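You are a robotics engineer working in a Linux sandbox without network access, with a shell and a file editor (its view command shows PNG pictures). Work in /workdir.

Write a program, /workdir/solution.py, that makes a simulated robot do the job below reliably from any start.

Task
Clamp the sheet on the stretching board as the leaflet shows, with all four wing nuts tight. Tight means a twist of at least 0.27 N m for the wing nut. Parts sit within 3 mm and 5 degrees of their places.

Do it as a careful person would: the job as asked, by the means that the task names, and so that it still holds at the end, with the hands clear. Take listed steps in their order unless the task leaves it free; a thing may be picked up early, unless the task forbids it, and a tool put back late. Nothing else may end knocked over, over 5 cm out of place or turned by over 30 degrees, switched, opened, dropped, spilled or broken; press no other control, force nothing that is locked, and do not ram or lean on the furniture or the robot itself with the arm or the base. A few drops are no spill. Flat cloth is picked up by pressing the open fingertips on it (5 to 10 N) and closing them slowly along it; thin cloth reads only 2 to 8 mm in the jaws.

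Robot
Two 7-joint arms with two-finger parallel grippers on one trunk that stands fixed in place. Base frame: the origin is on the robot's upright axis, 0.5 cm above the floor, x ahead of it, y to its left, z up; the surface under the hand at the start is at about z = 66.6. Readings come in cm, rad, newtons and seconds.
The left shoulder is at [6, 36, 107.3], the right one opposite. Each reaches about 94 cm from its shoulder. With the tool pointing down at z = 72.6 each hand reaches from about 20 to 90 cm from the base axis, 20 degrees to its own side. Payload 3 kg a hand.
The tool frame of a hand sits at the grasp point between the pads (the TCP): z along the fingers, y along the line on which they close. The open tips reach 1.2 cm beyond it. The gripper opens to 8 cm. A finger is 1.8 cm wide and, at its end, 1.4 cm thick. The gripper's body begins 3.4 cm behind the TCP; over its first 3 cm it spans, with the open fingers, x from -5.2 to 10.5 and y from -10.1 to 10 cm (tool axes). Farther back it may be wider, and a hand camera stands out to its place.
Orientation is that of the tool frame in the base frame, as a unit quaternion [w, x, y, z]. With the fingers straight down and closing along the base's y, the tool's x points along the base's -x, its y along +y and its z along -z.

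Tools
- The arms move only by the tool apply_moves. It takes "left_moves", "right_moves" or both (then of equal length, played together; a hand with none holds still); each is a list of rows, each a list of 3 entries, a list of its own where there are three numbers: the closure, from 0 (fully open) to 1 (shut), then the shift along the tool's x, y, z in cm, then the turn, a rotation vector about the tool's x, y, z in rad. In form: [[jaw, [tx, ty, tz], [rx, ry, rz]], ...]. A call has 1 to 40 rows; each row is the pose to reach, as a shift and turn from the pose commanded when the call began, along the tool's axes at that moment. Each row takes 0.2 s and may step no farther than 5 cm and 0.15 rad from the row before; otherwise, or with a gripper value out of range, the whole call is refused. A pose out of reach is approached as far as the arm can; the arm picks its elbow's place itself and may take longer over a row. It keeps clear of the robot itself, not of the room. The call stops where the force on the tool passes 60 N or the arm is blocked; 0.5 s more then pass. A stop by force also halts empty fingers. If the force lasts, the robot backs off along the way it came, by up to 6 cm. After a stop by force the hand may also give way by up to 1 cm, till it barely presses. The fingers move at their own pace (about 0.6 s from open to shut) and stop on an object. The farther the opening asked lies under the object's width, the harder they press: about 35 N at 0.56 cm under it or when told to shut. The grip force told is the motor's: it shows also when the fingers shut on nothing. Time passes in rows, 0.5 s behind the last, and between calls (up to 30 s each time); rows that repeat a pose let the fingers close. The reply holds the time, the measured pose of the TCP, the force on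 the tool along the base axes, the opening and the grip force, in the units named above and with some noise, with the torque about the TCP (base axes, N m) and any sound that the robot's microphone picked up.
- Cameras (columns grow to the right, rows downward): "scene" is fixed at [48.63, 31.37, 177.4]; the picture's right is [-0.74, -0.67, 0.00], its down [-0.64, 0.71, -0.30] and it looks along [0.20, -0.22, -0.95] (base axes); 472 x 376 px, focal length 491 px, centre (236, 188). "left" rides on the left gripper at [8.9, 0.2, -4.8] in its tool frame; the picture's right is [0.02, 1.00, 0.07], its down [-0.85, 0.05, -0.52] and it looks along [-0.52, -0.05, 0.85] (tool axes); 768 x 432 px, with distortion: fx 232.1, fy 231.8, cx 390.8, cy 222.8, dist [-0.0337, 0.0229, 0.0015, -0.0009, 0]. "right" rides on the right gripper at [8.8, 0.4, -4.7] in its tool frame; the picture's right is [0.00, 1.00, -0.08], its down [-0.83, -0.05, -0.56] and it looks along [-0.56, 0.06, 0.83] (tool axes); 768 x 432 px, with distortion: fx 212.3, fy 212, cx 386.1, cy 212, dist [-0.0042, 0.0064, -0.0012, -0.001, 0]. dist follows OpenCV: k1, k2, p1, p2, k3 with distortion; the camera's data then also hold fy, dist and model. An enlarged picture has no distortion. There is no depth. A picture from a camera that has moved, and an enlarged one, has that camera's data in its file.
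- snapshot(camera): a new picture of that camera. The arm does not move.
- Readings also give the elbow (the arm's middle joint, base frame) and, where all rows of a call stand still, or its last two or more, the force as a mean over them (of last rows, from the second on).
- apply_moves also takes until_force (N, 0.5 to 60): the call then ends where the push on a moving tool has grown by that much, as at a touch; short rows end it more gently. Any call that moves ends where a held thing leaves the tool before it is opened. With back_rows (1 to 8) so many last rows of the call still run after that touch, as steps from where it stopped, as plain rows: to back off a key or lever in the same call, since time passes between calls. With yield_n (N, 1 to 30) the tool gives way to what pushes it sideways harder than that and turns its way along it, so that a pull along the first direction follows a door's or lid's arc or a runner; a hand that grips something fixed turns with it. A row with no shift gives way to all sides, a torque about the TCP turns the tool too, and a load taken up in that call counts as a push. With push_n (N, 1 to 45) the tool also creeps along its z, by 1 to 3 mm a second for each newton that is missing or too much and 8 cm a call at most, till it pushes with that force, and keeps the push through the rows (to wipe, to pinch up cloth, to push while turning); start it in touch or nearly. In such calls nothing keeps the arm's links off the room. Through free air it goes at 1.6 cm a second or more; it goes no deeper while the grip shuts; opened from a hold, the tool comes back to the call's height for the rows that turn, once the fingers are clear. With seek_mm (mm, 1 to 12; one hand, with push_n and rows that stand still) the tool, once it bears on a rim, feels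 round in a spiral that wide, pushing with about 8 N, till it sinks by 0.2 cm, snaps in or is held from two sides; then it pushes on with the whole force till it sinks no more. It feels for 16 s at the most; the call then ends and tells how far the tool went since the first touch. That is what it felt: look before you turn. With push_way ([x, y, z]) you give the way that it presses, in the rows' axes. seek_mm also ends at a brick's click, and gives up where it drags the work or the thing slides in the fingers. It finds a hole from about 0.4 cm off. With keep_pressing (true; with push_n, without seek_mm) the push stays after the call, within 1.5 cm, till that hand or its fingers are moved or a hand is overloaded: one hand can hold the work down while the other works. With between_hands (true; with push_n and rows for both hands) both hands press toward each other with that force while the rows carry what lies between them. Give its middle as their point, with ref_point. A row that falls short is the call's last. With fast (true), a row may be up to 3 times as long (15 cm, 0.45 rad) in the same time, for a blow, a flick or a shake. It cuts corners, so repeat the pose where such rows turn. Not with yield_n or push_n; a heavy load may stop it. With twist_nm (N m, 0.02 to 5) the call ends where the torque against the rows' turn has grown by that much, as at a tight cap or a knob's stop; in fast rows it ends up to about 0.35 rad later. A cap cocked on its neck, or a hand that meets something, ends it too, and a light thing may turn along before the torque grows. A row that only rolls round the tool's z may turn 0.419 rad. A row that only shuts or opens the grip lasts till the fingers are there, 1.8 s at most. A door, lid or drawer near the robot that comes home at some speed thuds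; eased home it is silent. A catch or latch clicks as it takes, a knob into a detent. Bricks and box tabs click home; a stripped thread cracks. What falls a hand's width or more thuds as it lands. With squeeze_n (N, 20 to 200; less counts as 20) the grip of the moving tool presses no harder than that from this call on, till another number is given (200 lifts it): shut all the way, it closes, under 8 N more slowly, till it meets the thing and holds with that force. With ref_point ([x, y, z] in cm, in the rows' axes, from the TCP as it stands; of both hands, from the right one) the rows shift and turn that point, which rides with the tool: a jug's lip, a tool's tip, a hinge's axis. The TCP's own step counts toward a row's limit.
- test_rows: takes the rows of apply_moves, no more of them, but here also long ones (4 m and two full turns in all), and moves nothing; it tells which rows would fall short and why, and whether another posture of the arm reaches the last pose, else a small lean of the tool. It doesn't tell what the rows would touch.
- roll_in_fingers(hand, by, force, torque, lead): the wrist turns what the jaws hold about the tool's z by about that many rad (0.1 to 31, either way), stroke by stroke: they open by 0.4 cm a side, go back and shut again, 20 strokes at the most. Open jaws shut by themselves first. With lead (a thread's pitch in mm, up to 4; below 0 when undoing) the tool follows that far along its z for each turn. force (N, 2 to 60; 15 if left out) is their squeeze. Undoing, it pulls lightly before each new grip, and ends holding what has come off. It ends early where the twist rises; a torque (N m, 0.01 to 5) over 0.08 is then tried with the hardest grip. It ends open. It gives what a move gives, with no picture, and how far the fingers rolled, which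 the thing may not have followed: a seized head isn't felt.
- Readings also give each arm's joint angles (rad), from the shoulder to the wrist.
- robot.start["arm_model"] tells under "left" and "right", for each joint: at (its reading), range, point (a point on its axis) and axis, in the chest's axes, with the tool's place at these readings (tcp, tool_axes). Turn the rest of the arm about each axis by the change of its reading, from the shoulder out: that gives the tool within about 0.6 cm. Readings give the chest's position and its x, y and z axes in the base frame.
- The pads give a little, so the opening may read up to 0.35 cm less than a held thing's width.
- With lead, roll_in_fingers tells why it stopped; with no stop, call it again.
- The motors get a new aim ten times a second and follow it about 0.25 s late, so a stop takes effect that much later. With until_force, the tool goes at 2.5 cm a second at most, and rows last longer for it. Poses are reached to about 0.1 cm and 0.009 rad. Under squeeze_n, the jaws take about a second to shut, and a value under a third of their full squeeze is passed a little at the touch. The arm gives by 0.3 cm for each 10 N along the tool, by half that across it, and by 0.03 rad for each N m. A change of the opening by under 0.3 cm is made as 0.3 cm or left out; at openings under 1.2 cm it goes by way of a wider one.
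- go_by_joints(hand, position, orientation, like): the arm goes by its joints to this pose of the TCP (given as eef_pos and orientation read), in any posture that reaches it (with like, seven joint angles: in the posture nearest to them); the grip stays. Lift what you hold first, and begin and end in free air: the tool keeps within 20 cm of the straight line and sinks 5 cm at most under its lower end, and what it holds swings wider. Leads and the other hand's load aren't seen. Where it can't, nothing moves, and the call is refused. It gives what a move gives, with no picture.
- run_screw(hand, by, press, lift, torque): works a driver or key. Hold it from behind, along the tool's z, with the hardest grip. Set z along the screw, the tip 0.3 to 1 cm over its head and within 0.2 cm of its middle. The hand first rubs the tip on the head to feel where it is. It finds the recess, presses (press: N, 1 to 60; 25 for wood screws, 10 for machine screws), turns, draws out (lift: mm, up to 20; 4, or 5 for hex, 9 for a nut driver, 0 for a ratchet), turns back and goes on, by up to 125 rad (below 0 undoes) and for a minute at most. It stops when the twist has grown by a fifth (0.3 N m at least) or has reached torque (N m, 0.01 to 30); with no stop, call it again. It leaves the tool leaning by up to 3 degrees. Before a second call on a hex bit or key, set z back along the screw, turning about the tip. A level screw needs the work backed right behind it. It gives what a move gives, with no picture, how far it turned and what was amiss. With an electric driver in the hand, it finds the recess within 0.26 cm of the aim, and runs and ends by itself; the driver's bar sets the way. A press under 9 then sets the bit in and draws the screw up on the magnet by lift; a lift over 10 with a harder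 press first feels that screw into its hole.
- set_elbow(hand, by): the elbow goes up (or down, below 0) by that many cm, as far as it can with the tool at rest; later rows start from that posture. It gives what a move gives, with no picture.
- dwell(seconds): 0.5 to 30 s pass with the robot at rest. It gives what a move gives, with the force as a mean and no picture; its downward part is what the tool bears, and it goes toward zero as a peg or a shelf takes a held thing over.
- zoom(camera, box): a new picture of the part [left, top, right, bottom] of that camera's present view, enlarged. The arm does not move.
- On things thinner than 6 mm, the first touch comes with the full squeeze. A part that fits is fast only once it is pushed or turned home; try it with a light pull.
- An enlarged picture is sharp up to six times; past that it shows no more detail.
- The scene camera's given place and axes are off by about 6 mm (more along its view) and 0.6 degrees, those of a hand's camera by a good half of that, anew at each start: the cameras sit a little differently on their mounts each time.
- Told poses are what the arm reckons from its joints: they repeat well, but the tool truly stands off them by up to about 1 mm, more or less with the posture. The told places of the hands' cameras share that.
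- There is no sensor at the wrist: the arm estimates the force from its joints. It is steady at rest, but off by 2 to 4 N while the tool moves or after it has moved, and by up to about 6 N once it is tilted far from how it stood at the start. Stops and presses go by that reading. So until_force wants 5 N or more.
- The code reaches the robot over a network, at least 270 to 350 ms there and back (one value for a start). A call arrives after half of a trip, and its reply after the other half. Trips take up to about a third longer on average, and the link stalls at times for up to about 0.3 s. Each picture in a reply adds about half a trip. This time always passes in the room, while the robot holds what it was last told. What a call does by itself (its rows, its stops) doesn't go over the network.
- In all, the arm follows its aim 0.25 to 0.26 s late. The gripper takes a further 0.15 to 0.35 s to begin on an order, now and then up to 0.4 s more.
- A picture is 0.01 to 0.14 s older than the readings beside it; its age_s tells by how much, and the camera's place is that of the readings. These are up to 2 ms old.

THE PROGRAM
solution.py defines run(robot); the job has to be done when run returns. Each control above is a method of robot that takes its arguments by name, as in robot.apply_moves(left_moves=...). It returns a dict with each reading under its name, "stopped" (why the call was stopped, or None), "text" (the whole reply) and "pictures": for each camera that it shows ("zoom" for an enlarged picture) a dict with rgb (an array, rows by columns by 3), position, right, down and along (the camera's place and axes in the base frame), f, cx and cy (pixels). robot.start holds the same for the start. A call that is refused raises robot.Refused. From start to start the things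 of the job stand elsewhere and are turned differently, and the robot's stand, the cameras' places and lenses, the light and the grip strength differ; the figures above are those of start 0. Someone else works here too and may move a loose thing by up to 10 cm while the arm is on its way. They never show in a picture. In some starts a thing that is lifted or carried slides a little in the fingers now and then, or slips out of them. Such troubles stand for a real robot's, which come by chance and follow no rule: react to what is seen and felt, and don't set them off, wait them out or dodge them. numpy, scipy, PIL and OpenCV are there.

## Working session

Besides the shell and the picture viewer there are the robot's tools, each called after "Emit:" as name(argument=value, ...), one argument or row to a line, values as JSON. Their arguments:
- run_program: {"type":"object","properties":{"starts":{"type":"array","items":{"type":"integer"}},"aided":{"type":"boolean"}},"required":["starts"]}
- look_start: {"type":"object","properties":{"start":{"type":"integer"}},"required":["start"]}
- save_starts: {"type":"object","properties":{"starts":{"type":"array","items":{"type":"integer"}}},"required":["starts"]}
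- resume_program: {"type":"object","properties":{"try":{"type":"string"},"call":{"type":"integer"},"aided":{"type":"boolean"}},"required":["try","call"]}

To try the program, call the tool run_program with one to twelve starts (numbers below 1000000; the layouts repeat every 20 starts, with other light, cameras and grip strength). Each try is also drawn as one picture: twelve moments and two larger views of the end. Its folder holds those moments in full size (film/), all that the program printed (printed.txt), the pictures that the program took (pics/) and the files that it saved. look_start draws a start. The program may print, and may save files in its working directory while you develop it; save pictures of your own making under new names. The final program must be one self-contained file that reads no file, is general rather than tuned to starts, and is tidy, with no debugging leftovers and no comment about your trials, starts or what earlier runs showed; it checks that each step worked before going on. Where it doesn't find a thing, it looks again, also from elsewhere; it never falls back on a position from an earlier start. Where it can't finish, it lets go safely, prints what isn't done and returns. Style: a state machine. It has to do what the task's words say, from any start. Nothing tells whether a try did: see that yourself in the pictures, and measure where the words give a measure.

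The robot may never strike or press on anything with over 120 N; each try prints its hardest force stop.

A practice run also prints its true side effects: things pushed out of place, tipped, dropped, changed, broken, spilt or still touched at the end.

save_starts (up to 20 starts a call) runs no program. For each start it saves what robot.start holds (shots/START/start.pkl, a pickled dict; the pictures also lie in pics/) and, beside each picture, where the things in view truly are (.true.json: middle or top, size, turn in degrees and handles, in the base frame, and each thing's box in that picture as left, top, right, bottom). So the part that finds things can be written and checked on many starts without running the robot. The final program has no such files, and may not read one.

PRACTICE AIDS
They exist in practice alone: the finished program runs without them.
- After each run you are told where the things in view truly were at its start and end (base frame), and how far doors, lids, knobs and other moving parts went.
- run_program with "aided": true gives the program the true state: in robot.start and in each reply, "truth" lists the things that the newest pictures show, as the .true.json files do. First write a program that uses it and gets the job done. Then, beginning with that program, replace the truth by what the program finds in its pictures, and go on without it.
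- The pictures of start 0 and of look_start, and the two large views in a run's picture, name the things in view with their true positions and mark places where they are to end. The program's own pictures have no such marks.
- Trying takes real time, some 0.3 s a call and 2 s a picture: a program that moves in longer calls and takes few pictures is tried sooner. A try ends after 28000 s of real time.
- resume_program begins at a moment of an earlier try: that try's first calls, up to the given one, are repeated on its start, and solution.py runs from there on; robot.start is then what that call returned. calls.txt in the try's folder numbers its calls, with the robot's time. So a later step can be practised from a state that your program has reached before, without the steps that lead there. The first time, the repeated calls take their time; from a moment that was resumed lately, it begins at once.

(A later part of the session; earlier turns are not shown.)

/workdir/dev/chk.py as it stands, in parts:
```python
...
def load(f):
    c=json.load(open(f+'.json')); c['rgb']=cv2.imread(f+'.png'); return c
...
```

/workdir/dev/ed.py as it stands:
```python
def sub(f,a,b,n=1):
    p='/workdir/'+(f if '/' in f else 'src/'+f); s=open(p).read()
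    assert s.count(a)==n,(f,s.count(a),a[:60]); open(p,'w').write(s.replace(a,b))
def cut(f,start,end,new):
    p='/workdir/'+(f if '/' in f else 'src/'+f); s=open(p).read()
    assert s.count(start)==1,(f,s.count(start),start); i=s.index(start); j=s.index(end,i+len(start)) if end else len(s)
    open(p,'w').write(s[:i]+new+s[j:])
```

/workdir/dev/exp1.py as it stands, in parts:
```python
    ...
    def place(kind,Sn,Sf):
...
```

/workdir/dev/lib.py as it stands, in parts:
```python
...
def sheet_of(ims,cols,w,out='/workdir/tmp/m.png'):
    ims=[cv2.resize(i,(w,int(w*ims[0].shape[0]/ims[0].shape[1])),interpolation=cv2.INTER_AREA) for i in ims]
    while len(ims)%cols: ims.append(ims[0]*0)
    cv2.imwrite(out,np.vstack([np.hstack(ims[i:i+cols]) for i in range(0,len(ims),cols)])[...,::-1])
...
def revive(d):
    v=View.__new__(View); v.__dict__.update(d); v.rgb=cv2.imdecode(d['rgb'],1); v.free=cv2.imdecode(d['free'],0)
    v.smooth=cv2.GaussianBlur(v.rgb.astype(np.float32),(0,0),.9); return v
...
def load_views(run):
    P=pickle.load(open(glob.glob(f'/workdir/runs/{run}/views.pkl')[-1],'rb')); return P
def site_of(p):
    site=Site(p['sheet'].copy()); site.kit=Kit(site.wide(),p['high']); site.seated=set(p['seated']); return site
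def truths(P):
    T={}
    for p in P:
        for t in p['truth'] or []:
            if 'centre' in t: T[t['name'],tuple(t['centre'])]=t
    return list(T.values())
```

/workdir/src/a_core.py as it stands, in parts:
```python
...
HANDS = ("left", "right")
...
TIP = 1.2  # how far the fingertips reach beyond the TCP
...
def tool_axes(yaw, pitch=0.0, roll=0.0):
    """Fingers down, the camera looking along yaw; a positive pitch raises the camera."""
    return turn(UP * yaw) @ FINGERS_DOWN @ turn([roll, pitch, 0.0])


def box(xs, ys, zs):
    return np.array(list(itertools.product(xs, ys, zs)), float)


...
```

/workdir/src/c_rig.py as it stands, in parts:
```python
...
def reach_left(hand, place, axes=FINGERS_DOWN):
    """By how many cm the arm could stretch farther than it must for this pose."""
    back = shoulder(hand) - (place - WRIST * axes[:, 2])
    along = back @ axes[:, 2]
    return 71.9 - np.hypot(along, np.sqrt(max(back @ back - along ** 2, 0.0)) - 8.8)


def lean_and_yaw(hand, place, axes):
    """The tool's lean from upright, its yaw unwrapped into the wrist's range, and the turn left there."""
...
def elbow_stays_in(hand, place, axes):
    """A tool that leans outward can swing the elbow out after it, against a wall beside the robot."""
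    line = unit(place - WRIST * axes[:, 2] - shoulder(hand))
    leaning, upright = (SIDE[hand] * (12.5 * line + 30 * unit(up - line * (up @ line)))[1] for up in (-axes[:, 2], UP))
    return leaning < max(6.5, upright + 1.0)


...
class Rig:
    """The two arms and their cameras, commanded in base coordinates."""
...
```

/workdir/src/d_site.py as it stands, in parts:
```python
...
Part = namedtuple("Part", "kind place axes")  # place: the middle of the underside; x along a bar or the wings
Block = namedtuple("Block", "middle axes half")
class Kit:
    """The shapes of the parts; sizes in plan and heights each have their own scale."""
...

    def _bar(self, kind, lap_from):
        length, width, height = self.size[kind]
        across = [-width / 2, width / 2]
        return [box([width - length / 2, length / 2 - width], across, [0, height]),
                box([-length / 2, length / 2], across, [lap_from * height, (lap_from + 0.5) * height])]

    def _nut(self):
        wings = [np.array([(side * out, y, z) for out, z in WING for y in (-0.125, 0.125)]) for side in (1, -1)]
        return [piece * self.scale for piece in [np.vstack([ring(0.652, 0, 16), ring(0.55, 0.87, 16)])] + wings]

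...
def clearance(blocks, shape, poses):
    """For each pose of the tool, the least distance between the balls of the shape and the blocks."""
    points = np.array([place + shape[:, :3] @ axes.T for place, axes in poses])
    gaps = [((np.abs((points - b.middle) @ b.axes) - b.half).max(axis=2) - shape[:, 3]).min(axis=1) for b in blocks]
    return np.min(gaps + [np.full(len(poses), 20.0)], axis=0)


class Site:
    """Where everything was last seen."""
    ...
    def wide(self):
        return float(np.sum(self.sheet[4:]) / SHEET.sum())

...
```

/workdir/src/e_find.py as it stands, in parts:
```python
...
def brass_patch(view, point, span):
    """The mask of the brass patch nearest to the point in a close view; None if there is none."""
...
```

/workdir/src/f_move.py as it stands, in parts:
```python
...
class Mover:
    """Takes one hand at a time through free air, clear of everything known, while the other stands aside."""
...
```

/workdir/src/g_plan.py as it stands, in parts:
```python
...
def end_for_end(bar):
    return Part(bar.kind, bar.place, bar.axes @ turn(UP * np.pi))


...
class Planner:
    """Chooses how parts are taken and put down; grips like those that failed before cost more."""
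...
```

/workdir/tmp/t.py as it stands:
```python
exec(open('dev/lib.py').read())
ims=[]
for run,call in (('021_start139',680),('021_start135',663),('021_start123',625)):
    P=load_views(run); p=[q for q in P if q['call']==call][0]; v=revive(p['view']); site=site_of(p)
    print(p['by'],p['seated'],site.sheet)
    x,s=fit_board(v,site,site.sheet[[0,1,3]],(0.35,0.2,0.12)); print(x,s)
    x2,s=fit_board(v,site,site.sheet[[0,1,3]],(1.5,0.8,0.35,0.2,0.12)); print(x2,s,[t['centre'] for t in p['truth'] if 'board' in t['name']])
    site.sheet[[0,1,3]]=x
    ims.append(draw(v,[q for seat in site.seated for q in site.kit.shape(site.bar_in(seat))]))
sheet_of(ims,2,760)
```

View /workdir/tmp/m.png

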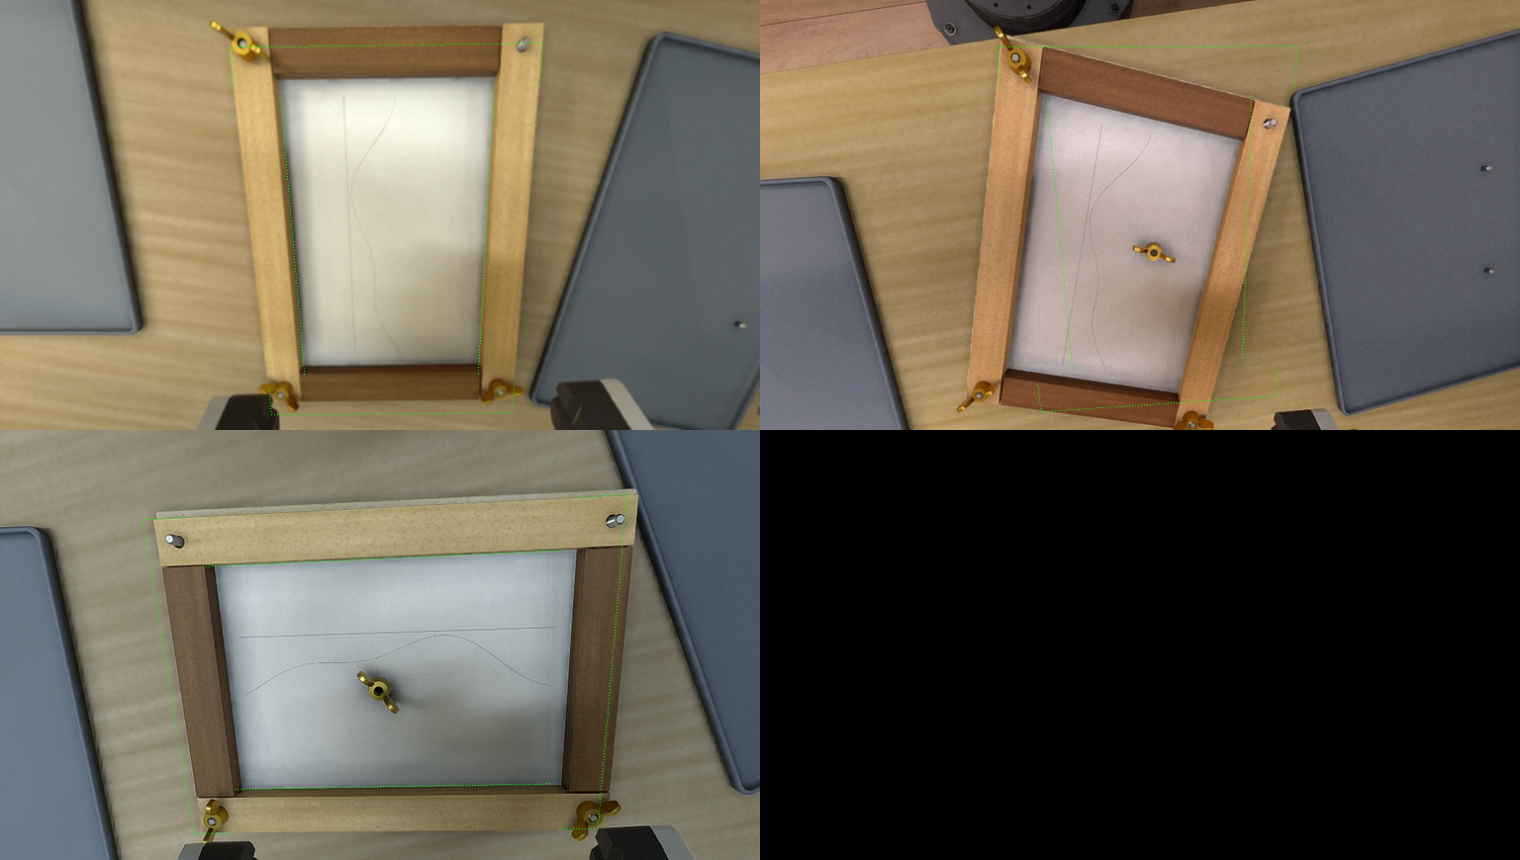

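```bash
cd /workdir && cat > tmp/e.py <<'E'
exec(open('dev/ed.py').read())
cut('d_site.py','    def _bar(self','    def _nut(self','''    def _bar(self, kind, lap_from):
        length, width, height = self.size[kind]
        across, lap = [-width / 2, width / 2], [lap_from * height, (lap_from + 0.5) * height]
        laps = [box([end * (length / 2 - width - 0.2), end * length / 2], across, lap) for end in (1, -1)]
        return [box([width - length / 2, length / 2 - width], across, [0, height])] + laps

''')
E
python3 tmp/e.py; python3 tmp/t.py
for s in 127 125 123; do echo == $s; grep -E '!!' -B4 runs/021_start$s/log.txt | sed -e 's/{//;s/}//' | cut -c1-260 | head -48; done
```

```text
['survey', 'track_board', 'look_at_sheet', 'look_from'] {('short', 0, 1), ('short', 2, 3), ('long', 1, 2), ('long', 3, 0)} [61.407  3.411 66.682  2.817 23.898 16.765]
[61.237  3.289  2.779] 0.7394957983193278
[60.306  3.64   2.779] 0.991701244813278 [[60.3, 3.6, 67.0]]
['plan_nut', 'track_board', 'look_at_sheet', 'look_from'] {('short', 0, 1), ('short', 2, 3), ('long', 1, 2), ('long', 3, 0)} [56.098 12.104 70.48  -0.191 22.763 15.97 ]
[56.124 11.979 -0.201] 0.14782608695652175
[56.652  8.897 -0.437] 1.0 [[56.6, 8.9, 70.7]]
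['plan_nut', 'track_board', 'look_at_sheet', 'look_from'] {('short', 0, 1), ('short', 2, 3), ('long', 1, 2), ('long', 3, 0)} [50.35   2.954 67.073  1.182 21.895 15.339]
[50.627  3.445  1.154] 0.9929577464788732
[50.628  3.445  1.154] 0.9894366197183099 [[50.6, 3.4, 67.3]]
== 127
 422.6 #195       r 'until_force': 10 [57.97, -3.07, 68.67] yaw 1.45 F [-0.5, -1.1, 1.4] Mz 0.05 w 0.0 stopped in row 19 (right hand): the force on the tool changed by as much as was 
 423.8 #196  press_bar -> choose 
 423.8 #196  choose -> plan_nut 
 446.4 #205    measure_nut -> None TRUE [61.2, 30.9, 65.7] y81.0 t90
 446.4 #205   !! plan_nut no wing nut is where one was seen
--
 483.7 #225  survey -> choose 
 483.7 #225    loose [('nut', [49.0, -38.8, 64.4]), ('nut', [61.0, 30.9, 64.9]), ('nut', [46.1, 37.3, 64.9]), ('nut', [56.5, -27.8, 64.9]), ('nut', [72.8, 4.4, 64.4])] table 64.44
 483.7 #225  choose -> plan_nut 
 509.0 #234    measure_nut -> None TRUE [61.2, 30.9, 65.7] y81.0 t90
 509.0 #234   !! plan_nut no wing nut is where one was seen
--
 546.5 #254  survey -> choose 
 546.5 #254    loose [('nut', [61.0, 31.0, 64.9]), ('nut', [46.1, 37.2, 64.9]), ('nut', [56.2, -27.6, 64.9]), ('nut', [49.3, -38.6, 64.4]), ('nut', [70.8, 2.8, 64.4])] table 64.44
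 546.5 #254  choose -> plan_nut 
 571.5 #263    measure_nut -> None TRUE [61.2, 30.9, 65.7] y81.0 t90
 571.5 #263   !! plan_nut no wing nut is where one was seen
--
 608.8 #283  survey -> choose 
 608.8 #283    loose [('nut', [61.0, 31.0, 64.9]), ('nut', [49.1, -38.8, 64.4]), ('nut', [46.2, 37.3, 64.9]), ('nut', [56.4, -27.7, 64.9]), ('nut', [72.2, 4.0, 64.4]), ('nut', [74.6, 9.4, 64.4])] table 64.44
 608.8 #283  choose -> plan_nut 
 634.1 #292    measure_nut -> None TRUE [61.2, 30.9, 65.7] y81.0 t90
 634.1 #292   !! plan_nut no wing nut is where one was seen
--
 672.3 #312  survey -> choose 
 672.3 #312    loose [('nut', [61.0, 31.0, 64.9]), ('nut', [49.0, -38.8, 64.4]), ('nut', [46.2, 37.3, 64.9]), ('nut', [56.0, -27.4, 64.9]), ('nut', [71.8, 2.8, 64.4])] table 64.44
 672.3 #312  choose -> plan_nut 
 697.0 #321    measure_nut -> None TRUE [61.2, 30.9, 65.7] y81.0 t90
 697.0 #321   !! plan_nut no wing nut is where one was seen
--
 735.1 #341  survey -> choose 
 735.1 #341    loose [('nut', [61.0, 31.0, 64.9]), ('nut', [49.1, -38.9, 64.4]), ('nut', [56.5, -27.8, 64.9]), ('nut', [46.1, 37.3, 64.9]), ('nut', [71.3, 2.8, 64.4])] table 64.44
 735.1 #341  choose -> plan_nut 
 760.2 #350    measure_nut -> None TRUE [61.2, 30.9, 65.7] y81.0 t90
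 760.2 #350   !! plan_nut no wing nut is where one was seen
--
 881.1 #405  choose -> plan_nut 
 896.4 #410    measure_nut -> nut[50.78  6.18 66.08] x[-0.73 -0.68  0.  ] z[ 0. -0.  1.] TRUE [50.8, 6.2, 67.0] y-137.0 t0
 896.4 #411    nut_grasp -> grasp right [50.78  6.18 67.71] yaw 2.32 pitch 0.00 open 4.7 cost -0.10 
 902.4 #413    fit_board -> ([50.57  6.46  1.45], 0.99) TRUE [50.6, 5.9, 66.4] y83.0 t0
 915.9 #421   !! measure_stud a stud isn't where the sheet says it is
 915.9 #421   !! plan_nut a stud isn't where the sheet says it is
--
 954.9 #442  choose -> plan_nut 
 971.8 #447    measure_nut -> nut[50.74  6.15 66.14] x[ 0.73  0.68 -0.01] z[ 0.01 -0.01  1.  ] TRUE [50.8, 6.2, 67.0] y-137.0 t0
 971.8 #448    nut_grasp -> grasp right [50.75  6.14 67.78] yaw 2.32 pitch 0.00 open 4.7 cost -0.10 
 977.8 #450    fit_board -> ([50.6   6.46  1.45], 0.94) TRUE [50.6, 5.9, 66.4] y83.0 t0
 991.7 #458   !! measure_stud a stud isn't where the sheet says it is
== 125
 409.2 #188  check_bar -> choose 
 409.2 #188    bar_grasp -> None 
 409.2 #188    bar_grasp -> None 
 409.2 #188  choose -> part_bars 
 409.2 #188   !! part_bars there is no way to take hold of a short bar
--
 448.4 #207    loose [('long', [65.7, -14.9, 79.5]), ('short', [96.3, 30.4, 79.5]), ('long', [90.9, 24.3, 79.6]), ('long', [62.6, -0.4, 81.0]), ('nut', [65.2, -29.4, 79.5]), ('nut', [92.5, 17.0, 78.9]), ('nut', [72.7, -14.4, 78.9]), ('nut', [96.5, 36.0, 79.5])
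 448.4 #207    bar_grasp -> None 
 448.4 #207    bar_grasp -> None 
 448.4 #207  choose -> part_bars 
 448.4 #207   !! part_bars there is no way to take hold of a short bar
--
 488.1 #226    loose [('short', [96.3, 30.4, 79.6]), ('long', [90.9, 24.3, 79.5]), ('long', [65.6, -14.9, 79.5]), ('nut', [96.7, 36.0, 79.5]), ('nut', [92.7, 16.9, 78.9]), ('nut', [65.2, -29.4, 79.5]), ('nut', [72.6, -14.4, 78.9])] table 78.93
 488.1 #226    bar_grasp -> None 
 488.1 #226    bar_grasp -> None 
 488.1 #226  choose -> part_bars 
 488.1 #226   !! part_bars there is no way to take hold of a short bar
--
 529.1 #245    loose [('long', [65.7, -14.9, 79.5]), ('short', [96.3, 30.4, 79.6]), ('long', [90.9, 24.3, 79.6]), ('nut', [92.4, 16.9, 78.9]), ('nut', [96.5, 35.9, 79.5]), ('nut', [65.1, -29.4, 79.5]), ('nut', [72.3, -14.5, 78.9])] table 78.93
 529.1 #245    bar_grasp -> None 
 529.1 #245    bar_grasp -> None 
 529.1 #245  choose -> part_bars 
 529.1 #245   !! part_bars there is no way to take hold of a short bar
--
 567.9 #264    loose [('short', [96.3, 30.4, 79.5]), ('long', [90.8, 24.2, 79.6]), ('long', [65.7, -14.9, 79.5]), ('nut', [65.2, -29.5, 79.5]), ('nut', [92.5, 17.0, 78.9]), ('nut', [96.7, 36.0, 79.5]), ('nut', [72.1, -13.9, 78.9])] table 78.93
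 567.9 #264    bar_grasp -> None 
 567.9 #264    bar_grasp -> None 
 567.9 #264  choose -> part_bars 
 567.9 #264   !! part_bars there is no way to take hold of a short bar
--
 608.2 #283    loose [('long', [65.7, -15.0, 79.5]), ('long', [90.8, 24.2, 79.6]), ('short', [96.3, 30.4, 79.4]), ('nut', [92.3, 16.7, 78.9]), ('nut', [96.7, 36.0, 79.5]), ('nut', [72.3, -14.3, 78.9]), ('nut', [65.0, -29.2, 79.5])] table 78.93
 608.2 #283    bar_grasp -> None 
 608.2 #283    bar_grasp -> None 
 608.2 #283  choose -> part_bars 
 608.2 #283   !! part_bars there is no way to take hold of a short bar
--
 647.6 #302    loose [('short', [96.4, 30.4, 79.4]), ('long', [65.6, -15.0, 79.6]), ('long', [90.9, 24.2, 79.5]), ('long', [62.7, -0.5, 81.1]), ('nut', [96.8, 36.0, 79.5]), ('nut', [92.4, 16.9, 78.9]), ('nut', [65.2, -29.3, 79.5]), ('nut', [72.4, -14.5, 78.9])
 647.6 #302    bar_grasp -> None 
 647.6 #302    bar_grasp -> None 
 647.6 #302  choose -> part_bars 
 647.6 #302   !! part_bars there is no way to take hold of a short bar
--
 687.5 #321    loose [('long', [65.7, -14.9, 79.5]), ('long', [90.8, 24.2, 79.7]), ('short', [96.3, 30.4, 79.6]), ('nut', [72.5, -14.6, 78.9]), ('nut', [65.1, -29.3, 79.5]), ('nut', [92.6, 16.9, 78.9]), ('nut', [96.7, 35.9, 79.5])] table 78.93
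 687.5 #321    bar_grasp -> None 
 687.5 #321    bar_grasp -> None 
 687.5 #321  choose -> part_bars 
 687.5 #321   !! part_bars there is no way to take hold of a short bar
--
== 123
 537.9 #237       l 'until_force': 10 [59.0, -9.23, 69.79] yaw -1.73 F [0.6, -1.1, -0.6] Mz -0.01 w 0.0 stopped in row 19 (left hand): the force on the tool changed by as much as was a
 545.6 #240       l 'until_force': 10 [61.65, 6.87, 70.28] yaw -1.73 F [0.6, -0.4, 1.5] Mz 0.03 w 0.0 stopped in row 16 (left hand): the force on the tool changed by as much as was a
 547.9 #241       l 'push_n': 14 [61.71, 6.83, 70.24] yaw -1.72 F [-9.8, 2.2, 12.9] Mz 0.15 w 0.0 
 556.3 #244       l 'until_force': 10 [59.01, -9.3, 69.61] yaw -1.73 F [0.6, -1.9, 2.1] Mz -0.02 w 0.0 stopped in row 19 (left hand): the force on the tool changed by as much as was a
 557.5 #245   !! press_bar the bar doesn't lie in its place
--
 599.8 #266    find_surroundings -> (([52.87 28.7   0.02], [ 42.55 -25.38  -0.42]), 'leaflet': 'B[78.25 -1.98 76.62]', 'wall 1': 'B[ 67.23  59.03 115.39]') 
 599.8 #266    room_in_front -> 29.88 
 599.8 #266  survey -> choose 
 599.8 #266    loose [('short', [24.0, 23.5, 67.2]), ('nut', [41.8, -41.3, 65.4]), ('nut', [39.3, 13.4, 65.4]), ('nut', [71.1, 37.8, 65.4]), ('nut', [31.7, -33.2, 65.4])] table 65.39
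 599.8 #266   !! choose no loose long bar is in sight
--
1114.2 #488    fit_board -> ([50.29  2.98  1.18], 1.00) TRUE [50.3, 3.1, 67.3] y-113.0 t0
1123.0 #492    measure_stud -> [ 53.33 -10.52  69.31] off [-0.13  0.07 -0.  ] kz 0.960
1127.4 #494    fit in take shift [-0.06 -0.    0.05] turn [ 0.   -0.   -0.01] sup [1.] TRUE [52.8, 0.3, 67.9] y-60.0 t0
1131.9 #496       r 'until_force': 7 [52.93, 0.33, 69.76] yaw 0.57 F [0.1, -0.2, 1.4] Mz -0.11 w 4.49 stopped in row 8 (right hand): the force on the tool changed by as much as was a
1131.9 #496   !! plan_nut a finger came down on something
--
1431.5 #618  choose -> plan_nut 
1438.6 #622    measure_nut -> nut[50.65  2.33 67.14] x[ 0.95  0.32 -0.  ] z[0. 0. 1.] TRUE [50.6, 2.3, 67.9] y-162.0 t0
1438.6 #623    nut_grasp -> grasp left [50.65  2.33 68.76] yaw -1.24 pitch 0.00 open 4.5 cost -0.20 
1443.9 #625    fit_board -> ([50.4   2.93  1.16], 0.97) TRUE [50.6, 3.4, 67.3] y-114.0 t0
1457.2 #633   !! measure_stud a stud isn't where the sheet says it is
1457.2 #633   !! plan_nut a stud isn't where the sheet says it is
--
1497.9 #654  choose -> plan_nut 
1515.2 #659    measure_nut -> nut[50.63  2.3  67.07] x[-0.95 -0.32  0.  ] z[ 0.01 -0.01  1.  ] TRUE [50.6, 2.3, 67.9] y-162.0 t0
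1515.2 #660    nut_grasp -> grasp left [50.64  2.29 68.69] yaw -1.25 pitch 0.00 open 4.5 cost -0.20 
1520.6 #662    fit_board -> ([50.4   2.93  1.16], 0.94) TRUE [50.6, 3.4, 67.3] y-114.0 t0
1534.3 #670   !! measure_stud a stud isn't where the sheet says it is
1534.3 #670   !! plan_nut a stud isn't where the sheet says it is
--
1575.3 #691  choose -> plan_nut 
1592.8 #696    measure_nut -> nut[50.62  2.31 67.13] x[ 0.95  0.32 -0.  ] z[ 0. -0.  1.] TRUE [50.6, 2.3, 67.9] y-162.0 t0
1592.8 #697    nut_grasp -> grasp left [50.63  2.31 68.75] yaw -1.24 pitch 0.00 open 4.5 cost -0.20 
1598.1 #699    fit_board -> ([50.38  2.94  1.16], 0.97) TRUE [50.6, 3.4, 67.3] y-114.0 t0
1611.3 #707   !! measure_stud a stud isn't where the sheet says it is
1611.3 #707   !! plan_nut a stud isn't where the sheet says it is
--
1652.1 #728  choose -> plan_nut 
1669.2 #733    measure_nut -> nut[50.62  2.31 67.09] x[ 0.95  0.32 -0.  ] z[ 0.01 -0.01  1.  ] TRUE [50.6, 2.3, 67.9] y-162.0 t0
1669.2 #734    nut_grasp -> grasp left [50.63  2.3  68.71] yaw -1.25 pitch 0.00 open 4.5 cost -0.20 
1674.7 #736    fit_board -> ([50.4   2.94  1.16], 0.92) TRUE [50.6, 3.4, 67.3] y-114.0 t0
1687.9 #744   !! measure_stud a stud isn't where the sheet says it is
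1687.9 #744   !! plan_nut a stud isn't where the sheet says it is
--
1728.5 #765  choose -> plan_nut 
1746.0 #770    measure_nut -> nut[50.62  2.31 67.11] x[ 0.95  0.32 -0.01] z[ 0.01 -0.01  1.  ] TRUE [50.6, 2.3, 67.9] y-162.0 t0
```

```bash
cd /workdir && cat > tmp/t.py <<'E'
exec(open('dev/lib.py').read())
ims=[]
for run,lo,hi,pt in (('021_start127',197,205,[61,30.9,65.6]),('021_start127',226,234,[61,30.9,65.6])):
    P=load_views(run); ps=[q for q in P if lo<=q['call']<=hi]
    for p in ps:
        v=revive(p['view']); site=site_of(p); m=brass_patch(v,np.array(pt),site.kit.span); im=v.rgb.copy(); im[v.free==0]//=2
        if m is not None: cv2.drawContours(im,cv2.findContours(m,0,1)[0],-1,(255,0,0),1)
        print(p['call'],p['pose'][0],None if m is None else m.sum(),v.size); ims.append(im)
sheet_of(ims,4,400)
E
python3 tmp/t.py; awk '$1>400 && $1<700' runs/021_start123/log.txt | grep -v squeeze | sed -e 's/{//;s/}//' | cut -c1-230 | head -70
```

```text
199 [71.59  7.06 74.72] None [768 435]
201 [67.52 -1.   74.8 ] None [768 435]
203 [71.1  -2.39 80.21] None [768 435]
205 [70.99  6.56 80.21] None [768 435]
228 [71.38  4.91 74.65] None [768 435]
230 [67.58 -3.22 74.76] None [768 435]
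232 [72.97 -0.96 80.2 ] None [768 435]
234 [72.48  8.12 80.15] None [768 435]
 403.8 #177       r 'until_force': 10 [45.12, 9.1, 69.61] yaw 1.42 F [-1.3, -1.7, 1.9] Mz -0.05 w 0.0 stopped in row 19 (right hand): the force on the tool changed by as much as was 
 405.1 #178  press_bar -> choose 
 411.7 #180    bar_grasp -> grasp left [47.82 23.58 67.48] yaw 0.19 pitch 0.00 open 3.0 cost 0.17 
 411.7 #180  choose -> fetch_bar 
 417.1 #182    fit_board -> ([51.89 -0.2   1.42], 1.00) TRUE [51.9, -0.2, 67.3] y-99.0 t0
 426.8 #186    measure_stud -> [61.68  9.83 69.33] off [0.08 0.03 0.01] kz 0.961
 433.6 #190    measure_stud -> [ 58.12 -12.64  69.28] off [-0.07  0.   -0.04] kz 0.961
 440.1 #192    fit in take shift [ 0.02 -0.   -0.09] turn [-0.  0. -0.] sup [1.] TRUE [52.3, 24.4, 66.5] y11.0 t0
 445.6 #194       l 'until_force': 7 [47.83, 23.54, 67.48] yaw 0.19 F [0.7, -1.6, -0.1] Mz -0.15 w 2.95 
 448.7 #196  fetch_bar -> seat_bar 
 454.2 #198  see_held_bar -> long[54.5 -3.1 71.1] x[-0.15 -0.99  0.01] z[-0.01  0.01  1.  ] TRUE [54.5, -3.1, 71.7] y-99.0 t1 HELD long[-4.59  0.03  1.5 ] x[-1.    0.01 -0.01] z[ 0.01  0.01 -1.  ]
 463.9 #203       l 'until_force': 8 [60.56, 3.07, 69.71] yaw -1.74 F [1.4, -1.3, 2.5] Mz -0.03 w 2.35 
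 463.9 #204  see_held_bar -> long[59.8  -1.44 68.3 ] x[-0.16 -0.99  0.04] z[0.   0.04 1.  ] TRUE [59.8, -1.4, 68.9] y-100.0 t2 HELD long[-4.6   0.03  1.35] x[-1.    0.01 -0.05] z[ 0.05  0.01 -1.  ]
 474.4 #209       l 'until_force': 8 [60.63, 3.08, 69.57] yaw -1.74 F [-0.8, -1.1, -0.8] Mz 0.11 w 2.35 
 474.4 #210  see_held_bar -> long[59.94 -1.38 67.99] x[-0.16 -0.99 -0.  ] z[-0. -0.  1.] TRUE [59.9, -1.4, 68.6] y-99.0 t1 HELD long[-4.6   0.03  1.34] x[-1.    0.01 -0.05] z[ 0.05  0.01 -1.  ]
 478.1 #212       l 'until_force': 8 [60.68, 2.99, 69.22] yaw -1.73 F [-0.2, -0.7, 0.0] Mz -0.02 w 2.35 stopped in row 6 (left hand): the force on the tool changed by as much as was as
 481.3 #214       l 'until_force': 8 [60.76, 3.0, 69.16] yaw -1.73 F [-3.2, -1.6, 1.2] Mz -0.18 w 2.35 stopped in row 6 (left hand): the force on the tool changed by as much as was as
 484.3 #216       l 'until_force': 10 [60.96, 2.97, 69.17] yaw -1.73 F [-4.8, -1.4, 0.5] Mz 0.04 w 2.35 stopped in row 5 (left hand): the force on the tool changed by as much as was as
 487.7 #218       l 'until_force': 16 [60.96, 2.99, 69.18] yaw -1.73 F [-0.6, -2.4, -0.3] Mz -0.01 w 2.35 stopped in row 6 (left hand): the force on the tool changed by as much as was as
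 490.8 #220  seat_bar -> check_bar 
 496.8 #222    fit_board -> ([52.16 -0.25  1.42], 0.58) TRUE [52.2, -0.2, 67.3] y-99.0 t0
 496.8 #222    fit_board -> ([52.16 -0.24  1.42], 0.59) TRUE [52.2, -0.2, 67.3] y-99.0 t0
 496.8 #223    fit_board -> ([52.24  0.08  1.42], 0.62) TRUE [52.2, -0.2, 67.3] y-99.0 t0
 496.8 #223    bar_on_studs -> 1.00 
 496.8 #223  check_bar -> press_bar 
 508.4 #225       l 'until_force': 10 [61.58, 6.85, 70.25] yaw -1.73 F [1.0, -0.6, 0.2] Mz -0.04 w 0.0 stopped in row 15 (left hand): the force on the tool changed by as much as was a
 510.7 #226       l 'push_n': 14 [61.62, 6.83, 70.24] yaw -1.72 F [-10.9, 3.7, 14.2] Mz 0.1 w 0.0 
 520.0 #230       l 'until_force': 10 [58.93, -9.35, 69.77] yaw -1.72 F [-0.2, -2.5, 2.3] Mz -0.08 w 0.0 stopped in row 18 (left hand): the force on the tool changed by as much as was a
 527.3 #233       l 'until_force': 10 [61.63, 6.82, 70.26] yaw -1.72 F [-0.1, -1.3, 2.2] Mz -0.13 w 0.0 stopped in row 14 (left hand): the force on the tool changed by as much as was a
 529.6 #234       l 'push_n': 14 [61.72, 6.77, 70.25] yaw -1.72 F [-10.2, 2.0, 13.1] Mz -0.06 w 0.0 
 537.9 #237       l 'until_force': 10 [59.0, -9.23, 69.79] yaw -1.73 F [0.6, -1.1, -0.6] Mz -0.01 w 0.0 stopped in row 19 (left hand): the force on the tool changed by as much as was a
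 545.6 #240       l 'until_force': 10 [61.65, 6.87, 70.28] yaw -1.73 F [0.6, -0.4, 1.5] Mz 0.03 w 0.0 stopped in row 16 (left hand): the force on the tool changed by as much as was a
 547.9 #241       l 'push_n': 14 [61.71, 6.83, 70.24] yaw -1.72 F [-9.8, 2.2, 12.9] Mz 0.15 w 0.0 
 556.3 #244       l 'until_force': 10 [59.01, -9.3, 69.61] yaw -1.73 F [0.6, -1.9, 2.1] Mz -0.02 w 0.0 stopped in row 19 (left hand): the force on the tool changed by as much as was a
 557.5 #245   !! press_bar the bar doesn't lie in its place
 560.7 #247  recover -> survey 
 599.8 #266    fit_board -> ([52.25  0.13  1.41], 0.75) TRUE [52.2, -0.2, 67.3] y-99.0 t0
 599.8 #266    find_surroundings -> (([52.87 28.7   0.02], [ 42.55 -25.38  -0.42]), 'leaflet': 'B[78.25 -1.98 76.62]', 'wall 1': 'B[ 67.23  59.03 115.39]') 
 599.8 #266    room_in_front -> 29.88 
 599.8 #266  survey -> choose 
 599.8 #266    loose [('short', [24.0, 23.5, 67.2]), ('nut', [41.8, -41.3, 65.4]), ('nut', [39.3, 13.4, 65.4]), ('nut', [71.1, 37.8, 65.4]), ('nut', [31.7, -33.2, 65.4])] table 65.39
 599.8 #266   !! choose no loose long bar is in sight
 599.8 #266  recover -> survey 
 639.2 #285    fit_board -> ([52.22  0.11  1.41], 0.70) TRUE [52.2, -0.2, 67.3] y-99.0 t0
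 639.2 #285    find_surroundings -> (([52.91 28.75  0.01], [ 42.53 -25.43  -0.42]), 'leaflet': 'B[78.22 -2.   76.62]', 'wall 1': 'B[ 69.2   58.51 115.39]') 
 639.2 #285    room_in_front -> 30.88 
 639.2 #285  survey -> choose 
 639.2 #285    loose [('long', [60.3, -1.5, 67.1]), ('nut', [31.8, -32.8, 65.4]), ('nut', [39.5, 13.0, 65.4]), ('nut', [41.7, -41.6, 65.4]), ('nut', [70.9, 37.6, 65.4])] table 65.39
 646.5 #287    bar_grasp -> grasp right [59.63 -5.97 68.5 ] yaw 1.41 pitch 0.00 open 3.6 cost 0.07 
 646.5 #287  choose -> fetch_bar 
 652.8 #289    fit_board -> ([52.2  -0.2   1.41], 0.74) TRUE [52.2, -0.2, 67.3] y-99.0 t0
 662.5 #293    measure_stud -> [ 58.37 -12.71  69.26] off [-0.04 -0.03 -0.05] kz 0.961
 669.6 #297    measure_stud -> [62.09  9.71 69.38] off [ 0.12 -0.03  0.07] kz 0.961
 673.7 #299    fit in take shift [-0.16 -0.06  0.05] turn [-0.01 -0.    0.  ] sup [0.99] TRUE [60.3, -1.5, 67.7] y-99.0 t0
 679.2 #301       r 'until_force': 7 [59.62, -6.0, 68.55] yaw 1.42 F [-0.6, -1.0, 0.8] Mz 0.15 w 3.58 
 682.5 #303  fetch_bar -> seat_bar 
 684.9 #305  see_held_bar -> long[55.68  1.74 70.97] x[ 0.16  0.99 -0.01] z[-0.    0.01  1.  ] TRUE [55.7, 1.8, 71.7] y-100.0 t2 HELD long[-4.57  0.05  1.55] x[-1.    0.    0.01] z[-0.01 -0.02 -1.  ]
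 693.3 #309       r 'until_force': 8 [59.52, -6.0, 69.63] yaw 1.41 F [0.4, -1.1, -0.1] Mz 0.11 w 2.35 
 693.3 #310  see_held_bar -> long[60.23 -1.48 68.09] x[ 0.16  0.99 -0.01] z[-0.    0.01  1.  ] TRUE [60.3, -1.5, 68.8] y-100.0 t1 HELD long[-4.56  0.05  1.55] x[-1.    0.    0.01] z[-0.01 -0.02 -1.  ]
 698.2 #312       r 'until_force': 8 [59.59, -6.01, 68.55] yaw 1.40 F [-1.4, -1.8, 1.3] Mz 0.34 w 2.35 
```

View /workdir/tmp/m.png

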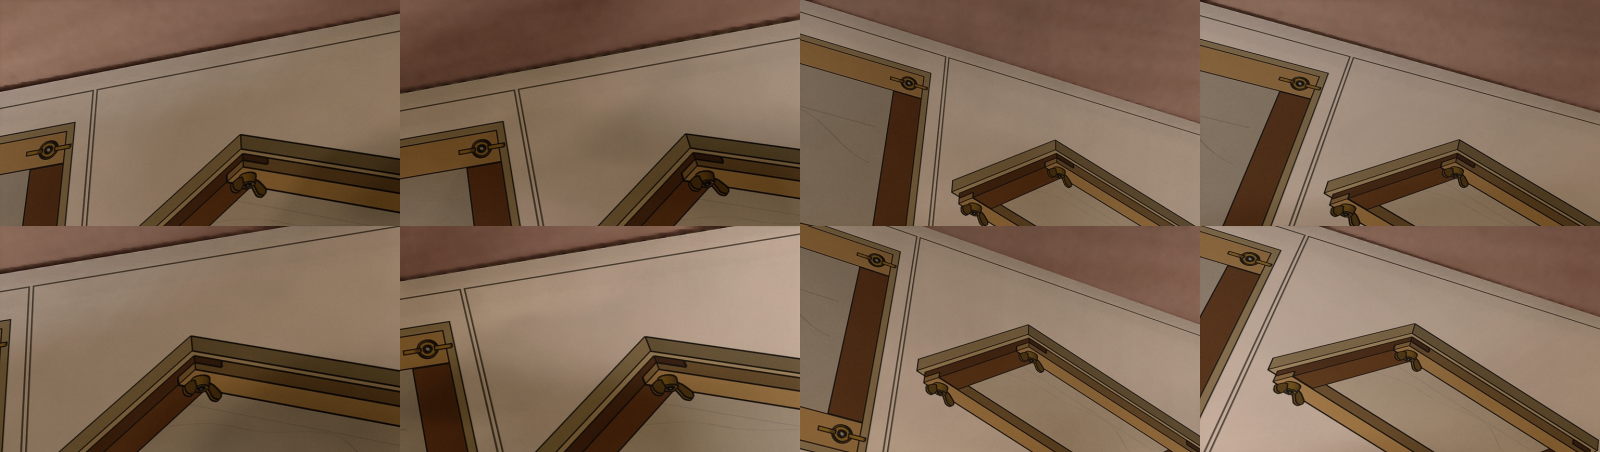

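```bash
cd /workdir && cat >> dev/lib.py <<'E'
class FakeRig:
    def would_reach(self,*a): return True
def load_state(run,call=None):
    S=pickle.load(open(glob.glob(f'/workdir/runs/{run}/states.pkl')[-1],'rb'))
    if call is not None and call not in S: print(list(S))
    d=pickle.loads(S[max(S) if call is None else call]); s=Site(d['site']['sheet']); vars(s).update(d['site']); s.kit=Kit(s.wide(),d['high'])
    s.screens={k:Block(*b) for k,b in d['screens'].items()}; s.loose=[Part(*p) for p in d['loose']]
    r=Rig.__new__(Rig); vars(r).update(d['rig']); r.would_reach=lambda *a:True
    m=Mover(r,s); m.parked=set(HANDS); return s,m,Planner(m)
E
cat > tmp/t.py <<'E'
exec(open('dev/lib.py').read())
s,m,pl=load_state('021_start125',188)
print(s.sheet,s.trays,s.screens,s.kit.scale)
for b in s.loose: print(b.kind,b.place,b.axes[:,0])
bar=[b for b in s.loose if b.kind=='short'][0]; L=s.kit.size['short'][0]
for way in (bar,end_for_end(bar)):
  for f in (0.15,0.2,0.35,0.5,0.65,0.8,.85):
    for pitch in (-0.36,-0.25,0.3,0.55,0.7):
        axes=way.axes@tool_axes(0,pitch); place=way.place+way.axes@[f*L-L/2,0,0.25+TIP*np.cos(pitch)+.9*abs(np.sin(pitch))]
        r=reach_left('left',place,axes)
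        if r>-2: print(way.axes[:,0],f,pitch,'reach %.1f'%r,'wrist %.2f'%lean_and_yaw('left',place,axes)[2],elbow_stays_in('left',place,axes),m.clearance([(place,axes)],s.kit.bar_width+.6,without=bar,above=bar.place[2]+.25))
P=load_views('021_start125'); print(sorted({t['name'] for t in truths(P)}))
print([t for t in truths(P) if 'sheet' in t['name'] or 'paper' in t['name']])
ims=[revive(p['view']).rgb for p in P if 'survey_views' in ' '.join(p['by']) and p['camera']=='left'][4:8]
sheet_of(ims,2,760)
E
python3 tmp/t.py
```

```text
[66.92  12.566 80.887  0.957 25.182 17.632] [array([98.181, 33.815, -0.663]), array([ 60.486, -19.52 ,  -0.721])] {'leaflet': Block(middle=array([100.577, -12.785,  91.842]), axes=array([[ 0.692,  0.562,  0.453],
       [-0.47 ,  0.827, -0.308],
       [-0.548,  0.   ,  0.836]]), half=array([ 1.713, 23.405, 16.555])), 'wall 1': Block(middle=array([123.778,  55.196, 128.933]), axes=array([[ 0.578, -0.816,  0.   ],
       [ 0.816,  0.578,  0.   ],
       [ 0.   ,  0.   ,  1.   ]]), half=array([  5., 100.,  50.]))} [1.142 1.142 1.117]
long [ 65.65  -14.928  79.502] [ 0.689 -0.725 -0.003]
long [90.848 24.248 79.567] [ 0.782 -0.624 -0.004]
short [96.346 30.402 79.457] [ 0.877 -0.481 -0.004]
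nut [ 72.314 -14.35   78.933] [1. 0. 0.]
nut [92.528 16.969 78.933] [1. 0. 0.]
nut [ 65.004 -29.252  79.509] [1. 0. 0.]
nut [96.609 35.856 79.509] [1. 0. 0.]
[ 0.877 -0.481 -0.004] 0.15 -0.36 reach 2.1 wrist 2.55 True [0.71]
[ 0.877 -0.481 -0.004] 0.15 -0.25 reach 0.6 wrist 2.55 True [1.396]
[ 0.877 -0.481 -0.004] 0.2 -0.36 reach 1.1 wrist 2.54 True [0.507]
[ 0.877 -0.481 -0.004] 0.2 -0.25 reach -0.4 wrist 2.55 True [1.376]
[ 0.877 -0.481 -0.004] 0.35 -0.36 reach -1.7 wrist 2.53 True [0.19]
[-0.877  0.481  0.004] 0.5 0.7 reach -1.1 wrist 0.07 False [0.663]
[-0.877  0.481  0.004] 0.65 0.55 reach 0.5 wrist 0.05 False [0.149]
[-0.877  0.481  0.004] 0.65 0.7 reach 1.7 wrist 0.05 False [0.12]
[-0.877  0.481  0.004] 0.8 0.3 reach 0.3 wrist 0.03 True [1.467]
[-0.877  0.481  0.004] 0.8 0.55 reach 3.2 wrist 0.04 False [1.305]
[-0.877  0.481  0.004] 0.8 0.7 reach 4.4 wrist 0.04 False [1.244]
[-0.877  0.481  0.004] 0.85 0.3 reach 1.3 wrist 0.03 True [1.394]
[-0.877  0.481  0.004] 0.85 0.55 reach 4.2 wrist 0.03 False [1.39]
[-0.877  0.481  0.004] 0.85 0.7 reach 5.3 wrist 0.03 False [1.196]
['clamp bar tray', 'long clamp bar', 'sample pan tin', 'short clamp bar', 'stretcher leaflet', 'stretching board', 'teal mailer left inner wall', 'teal mailer left wall top', 'wing nut', 'wing nut tray']
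[]
```

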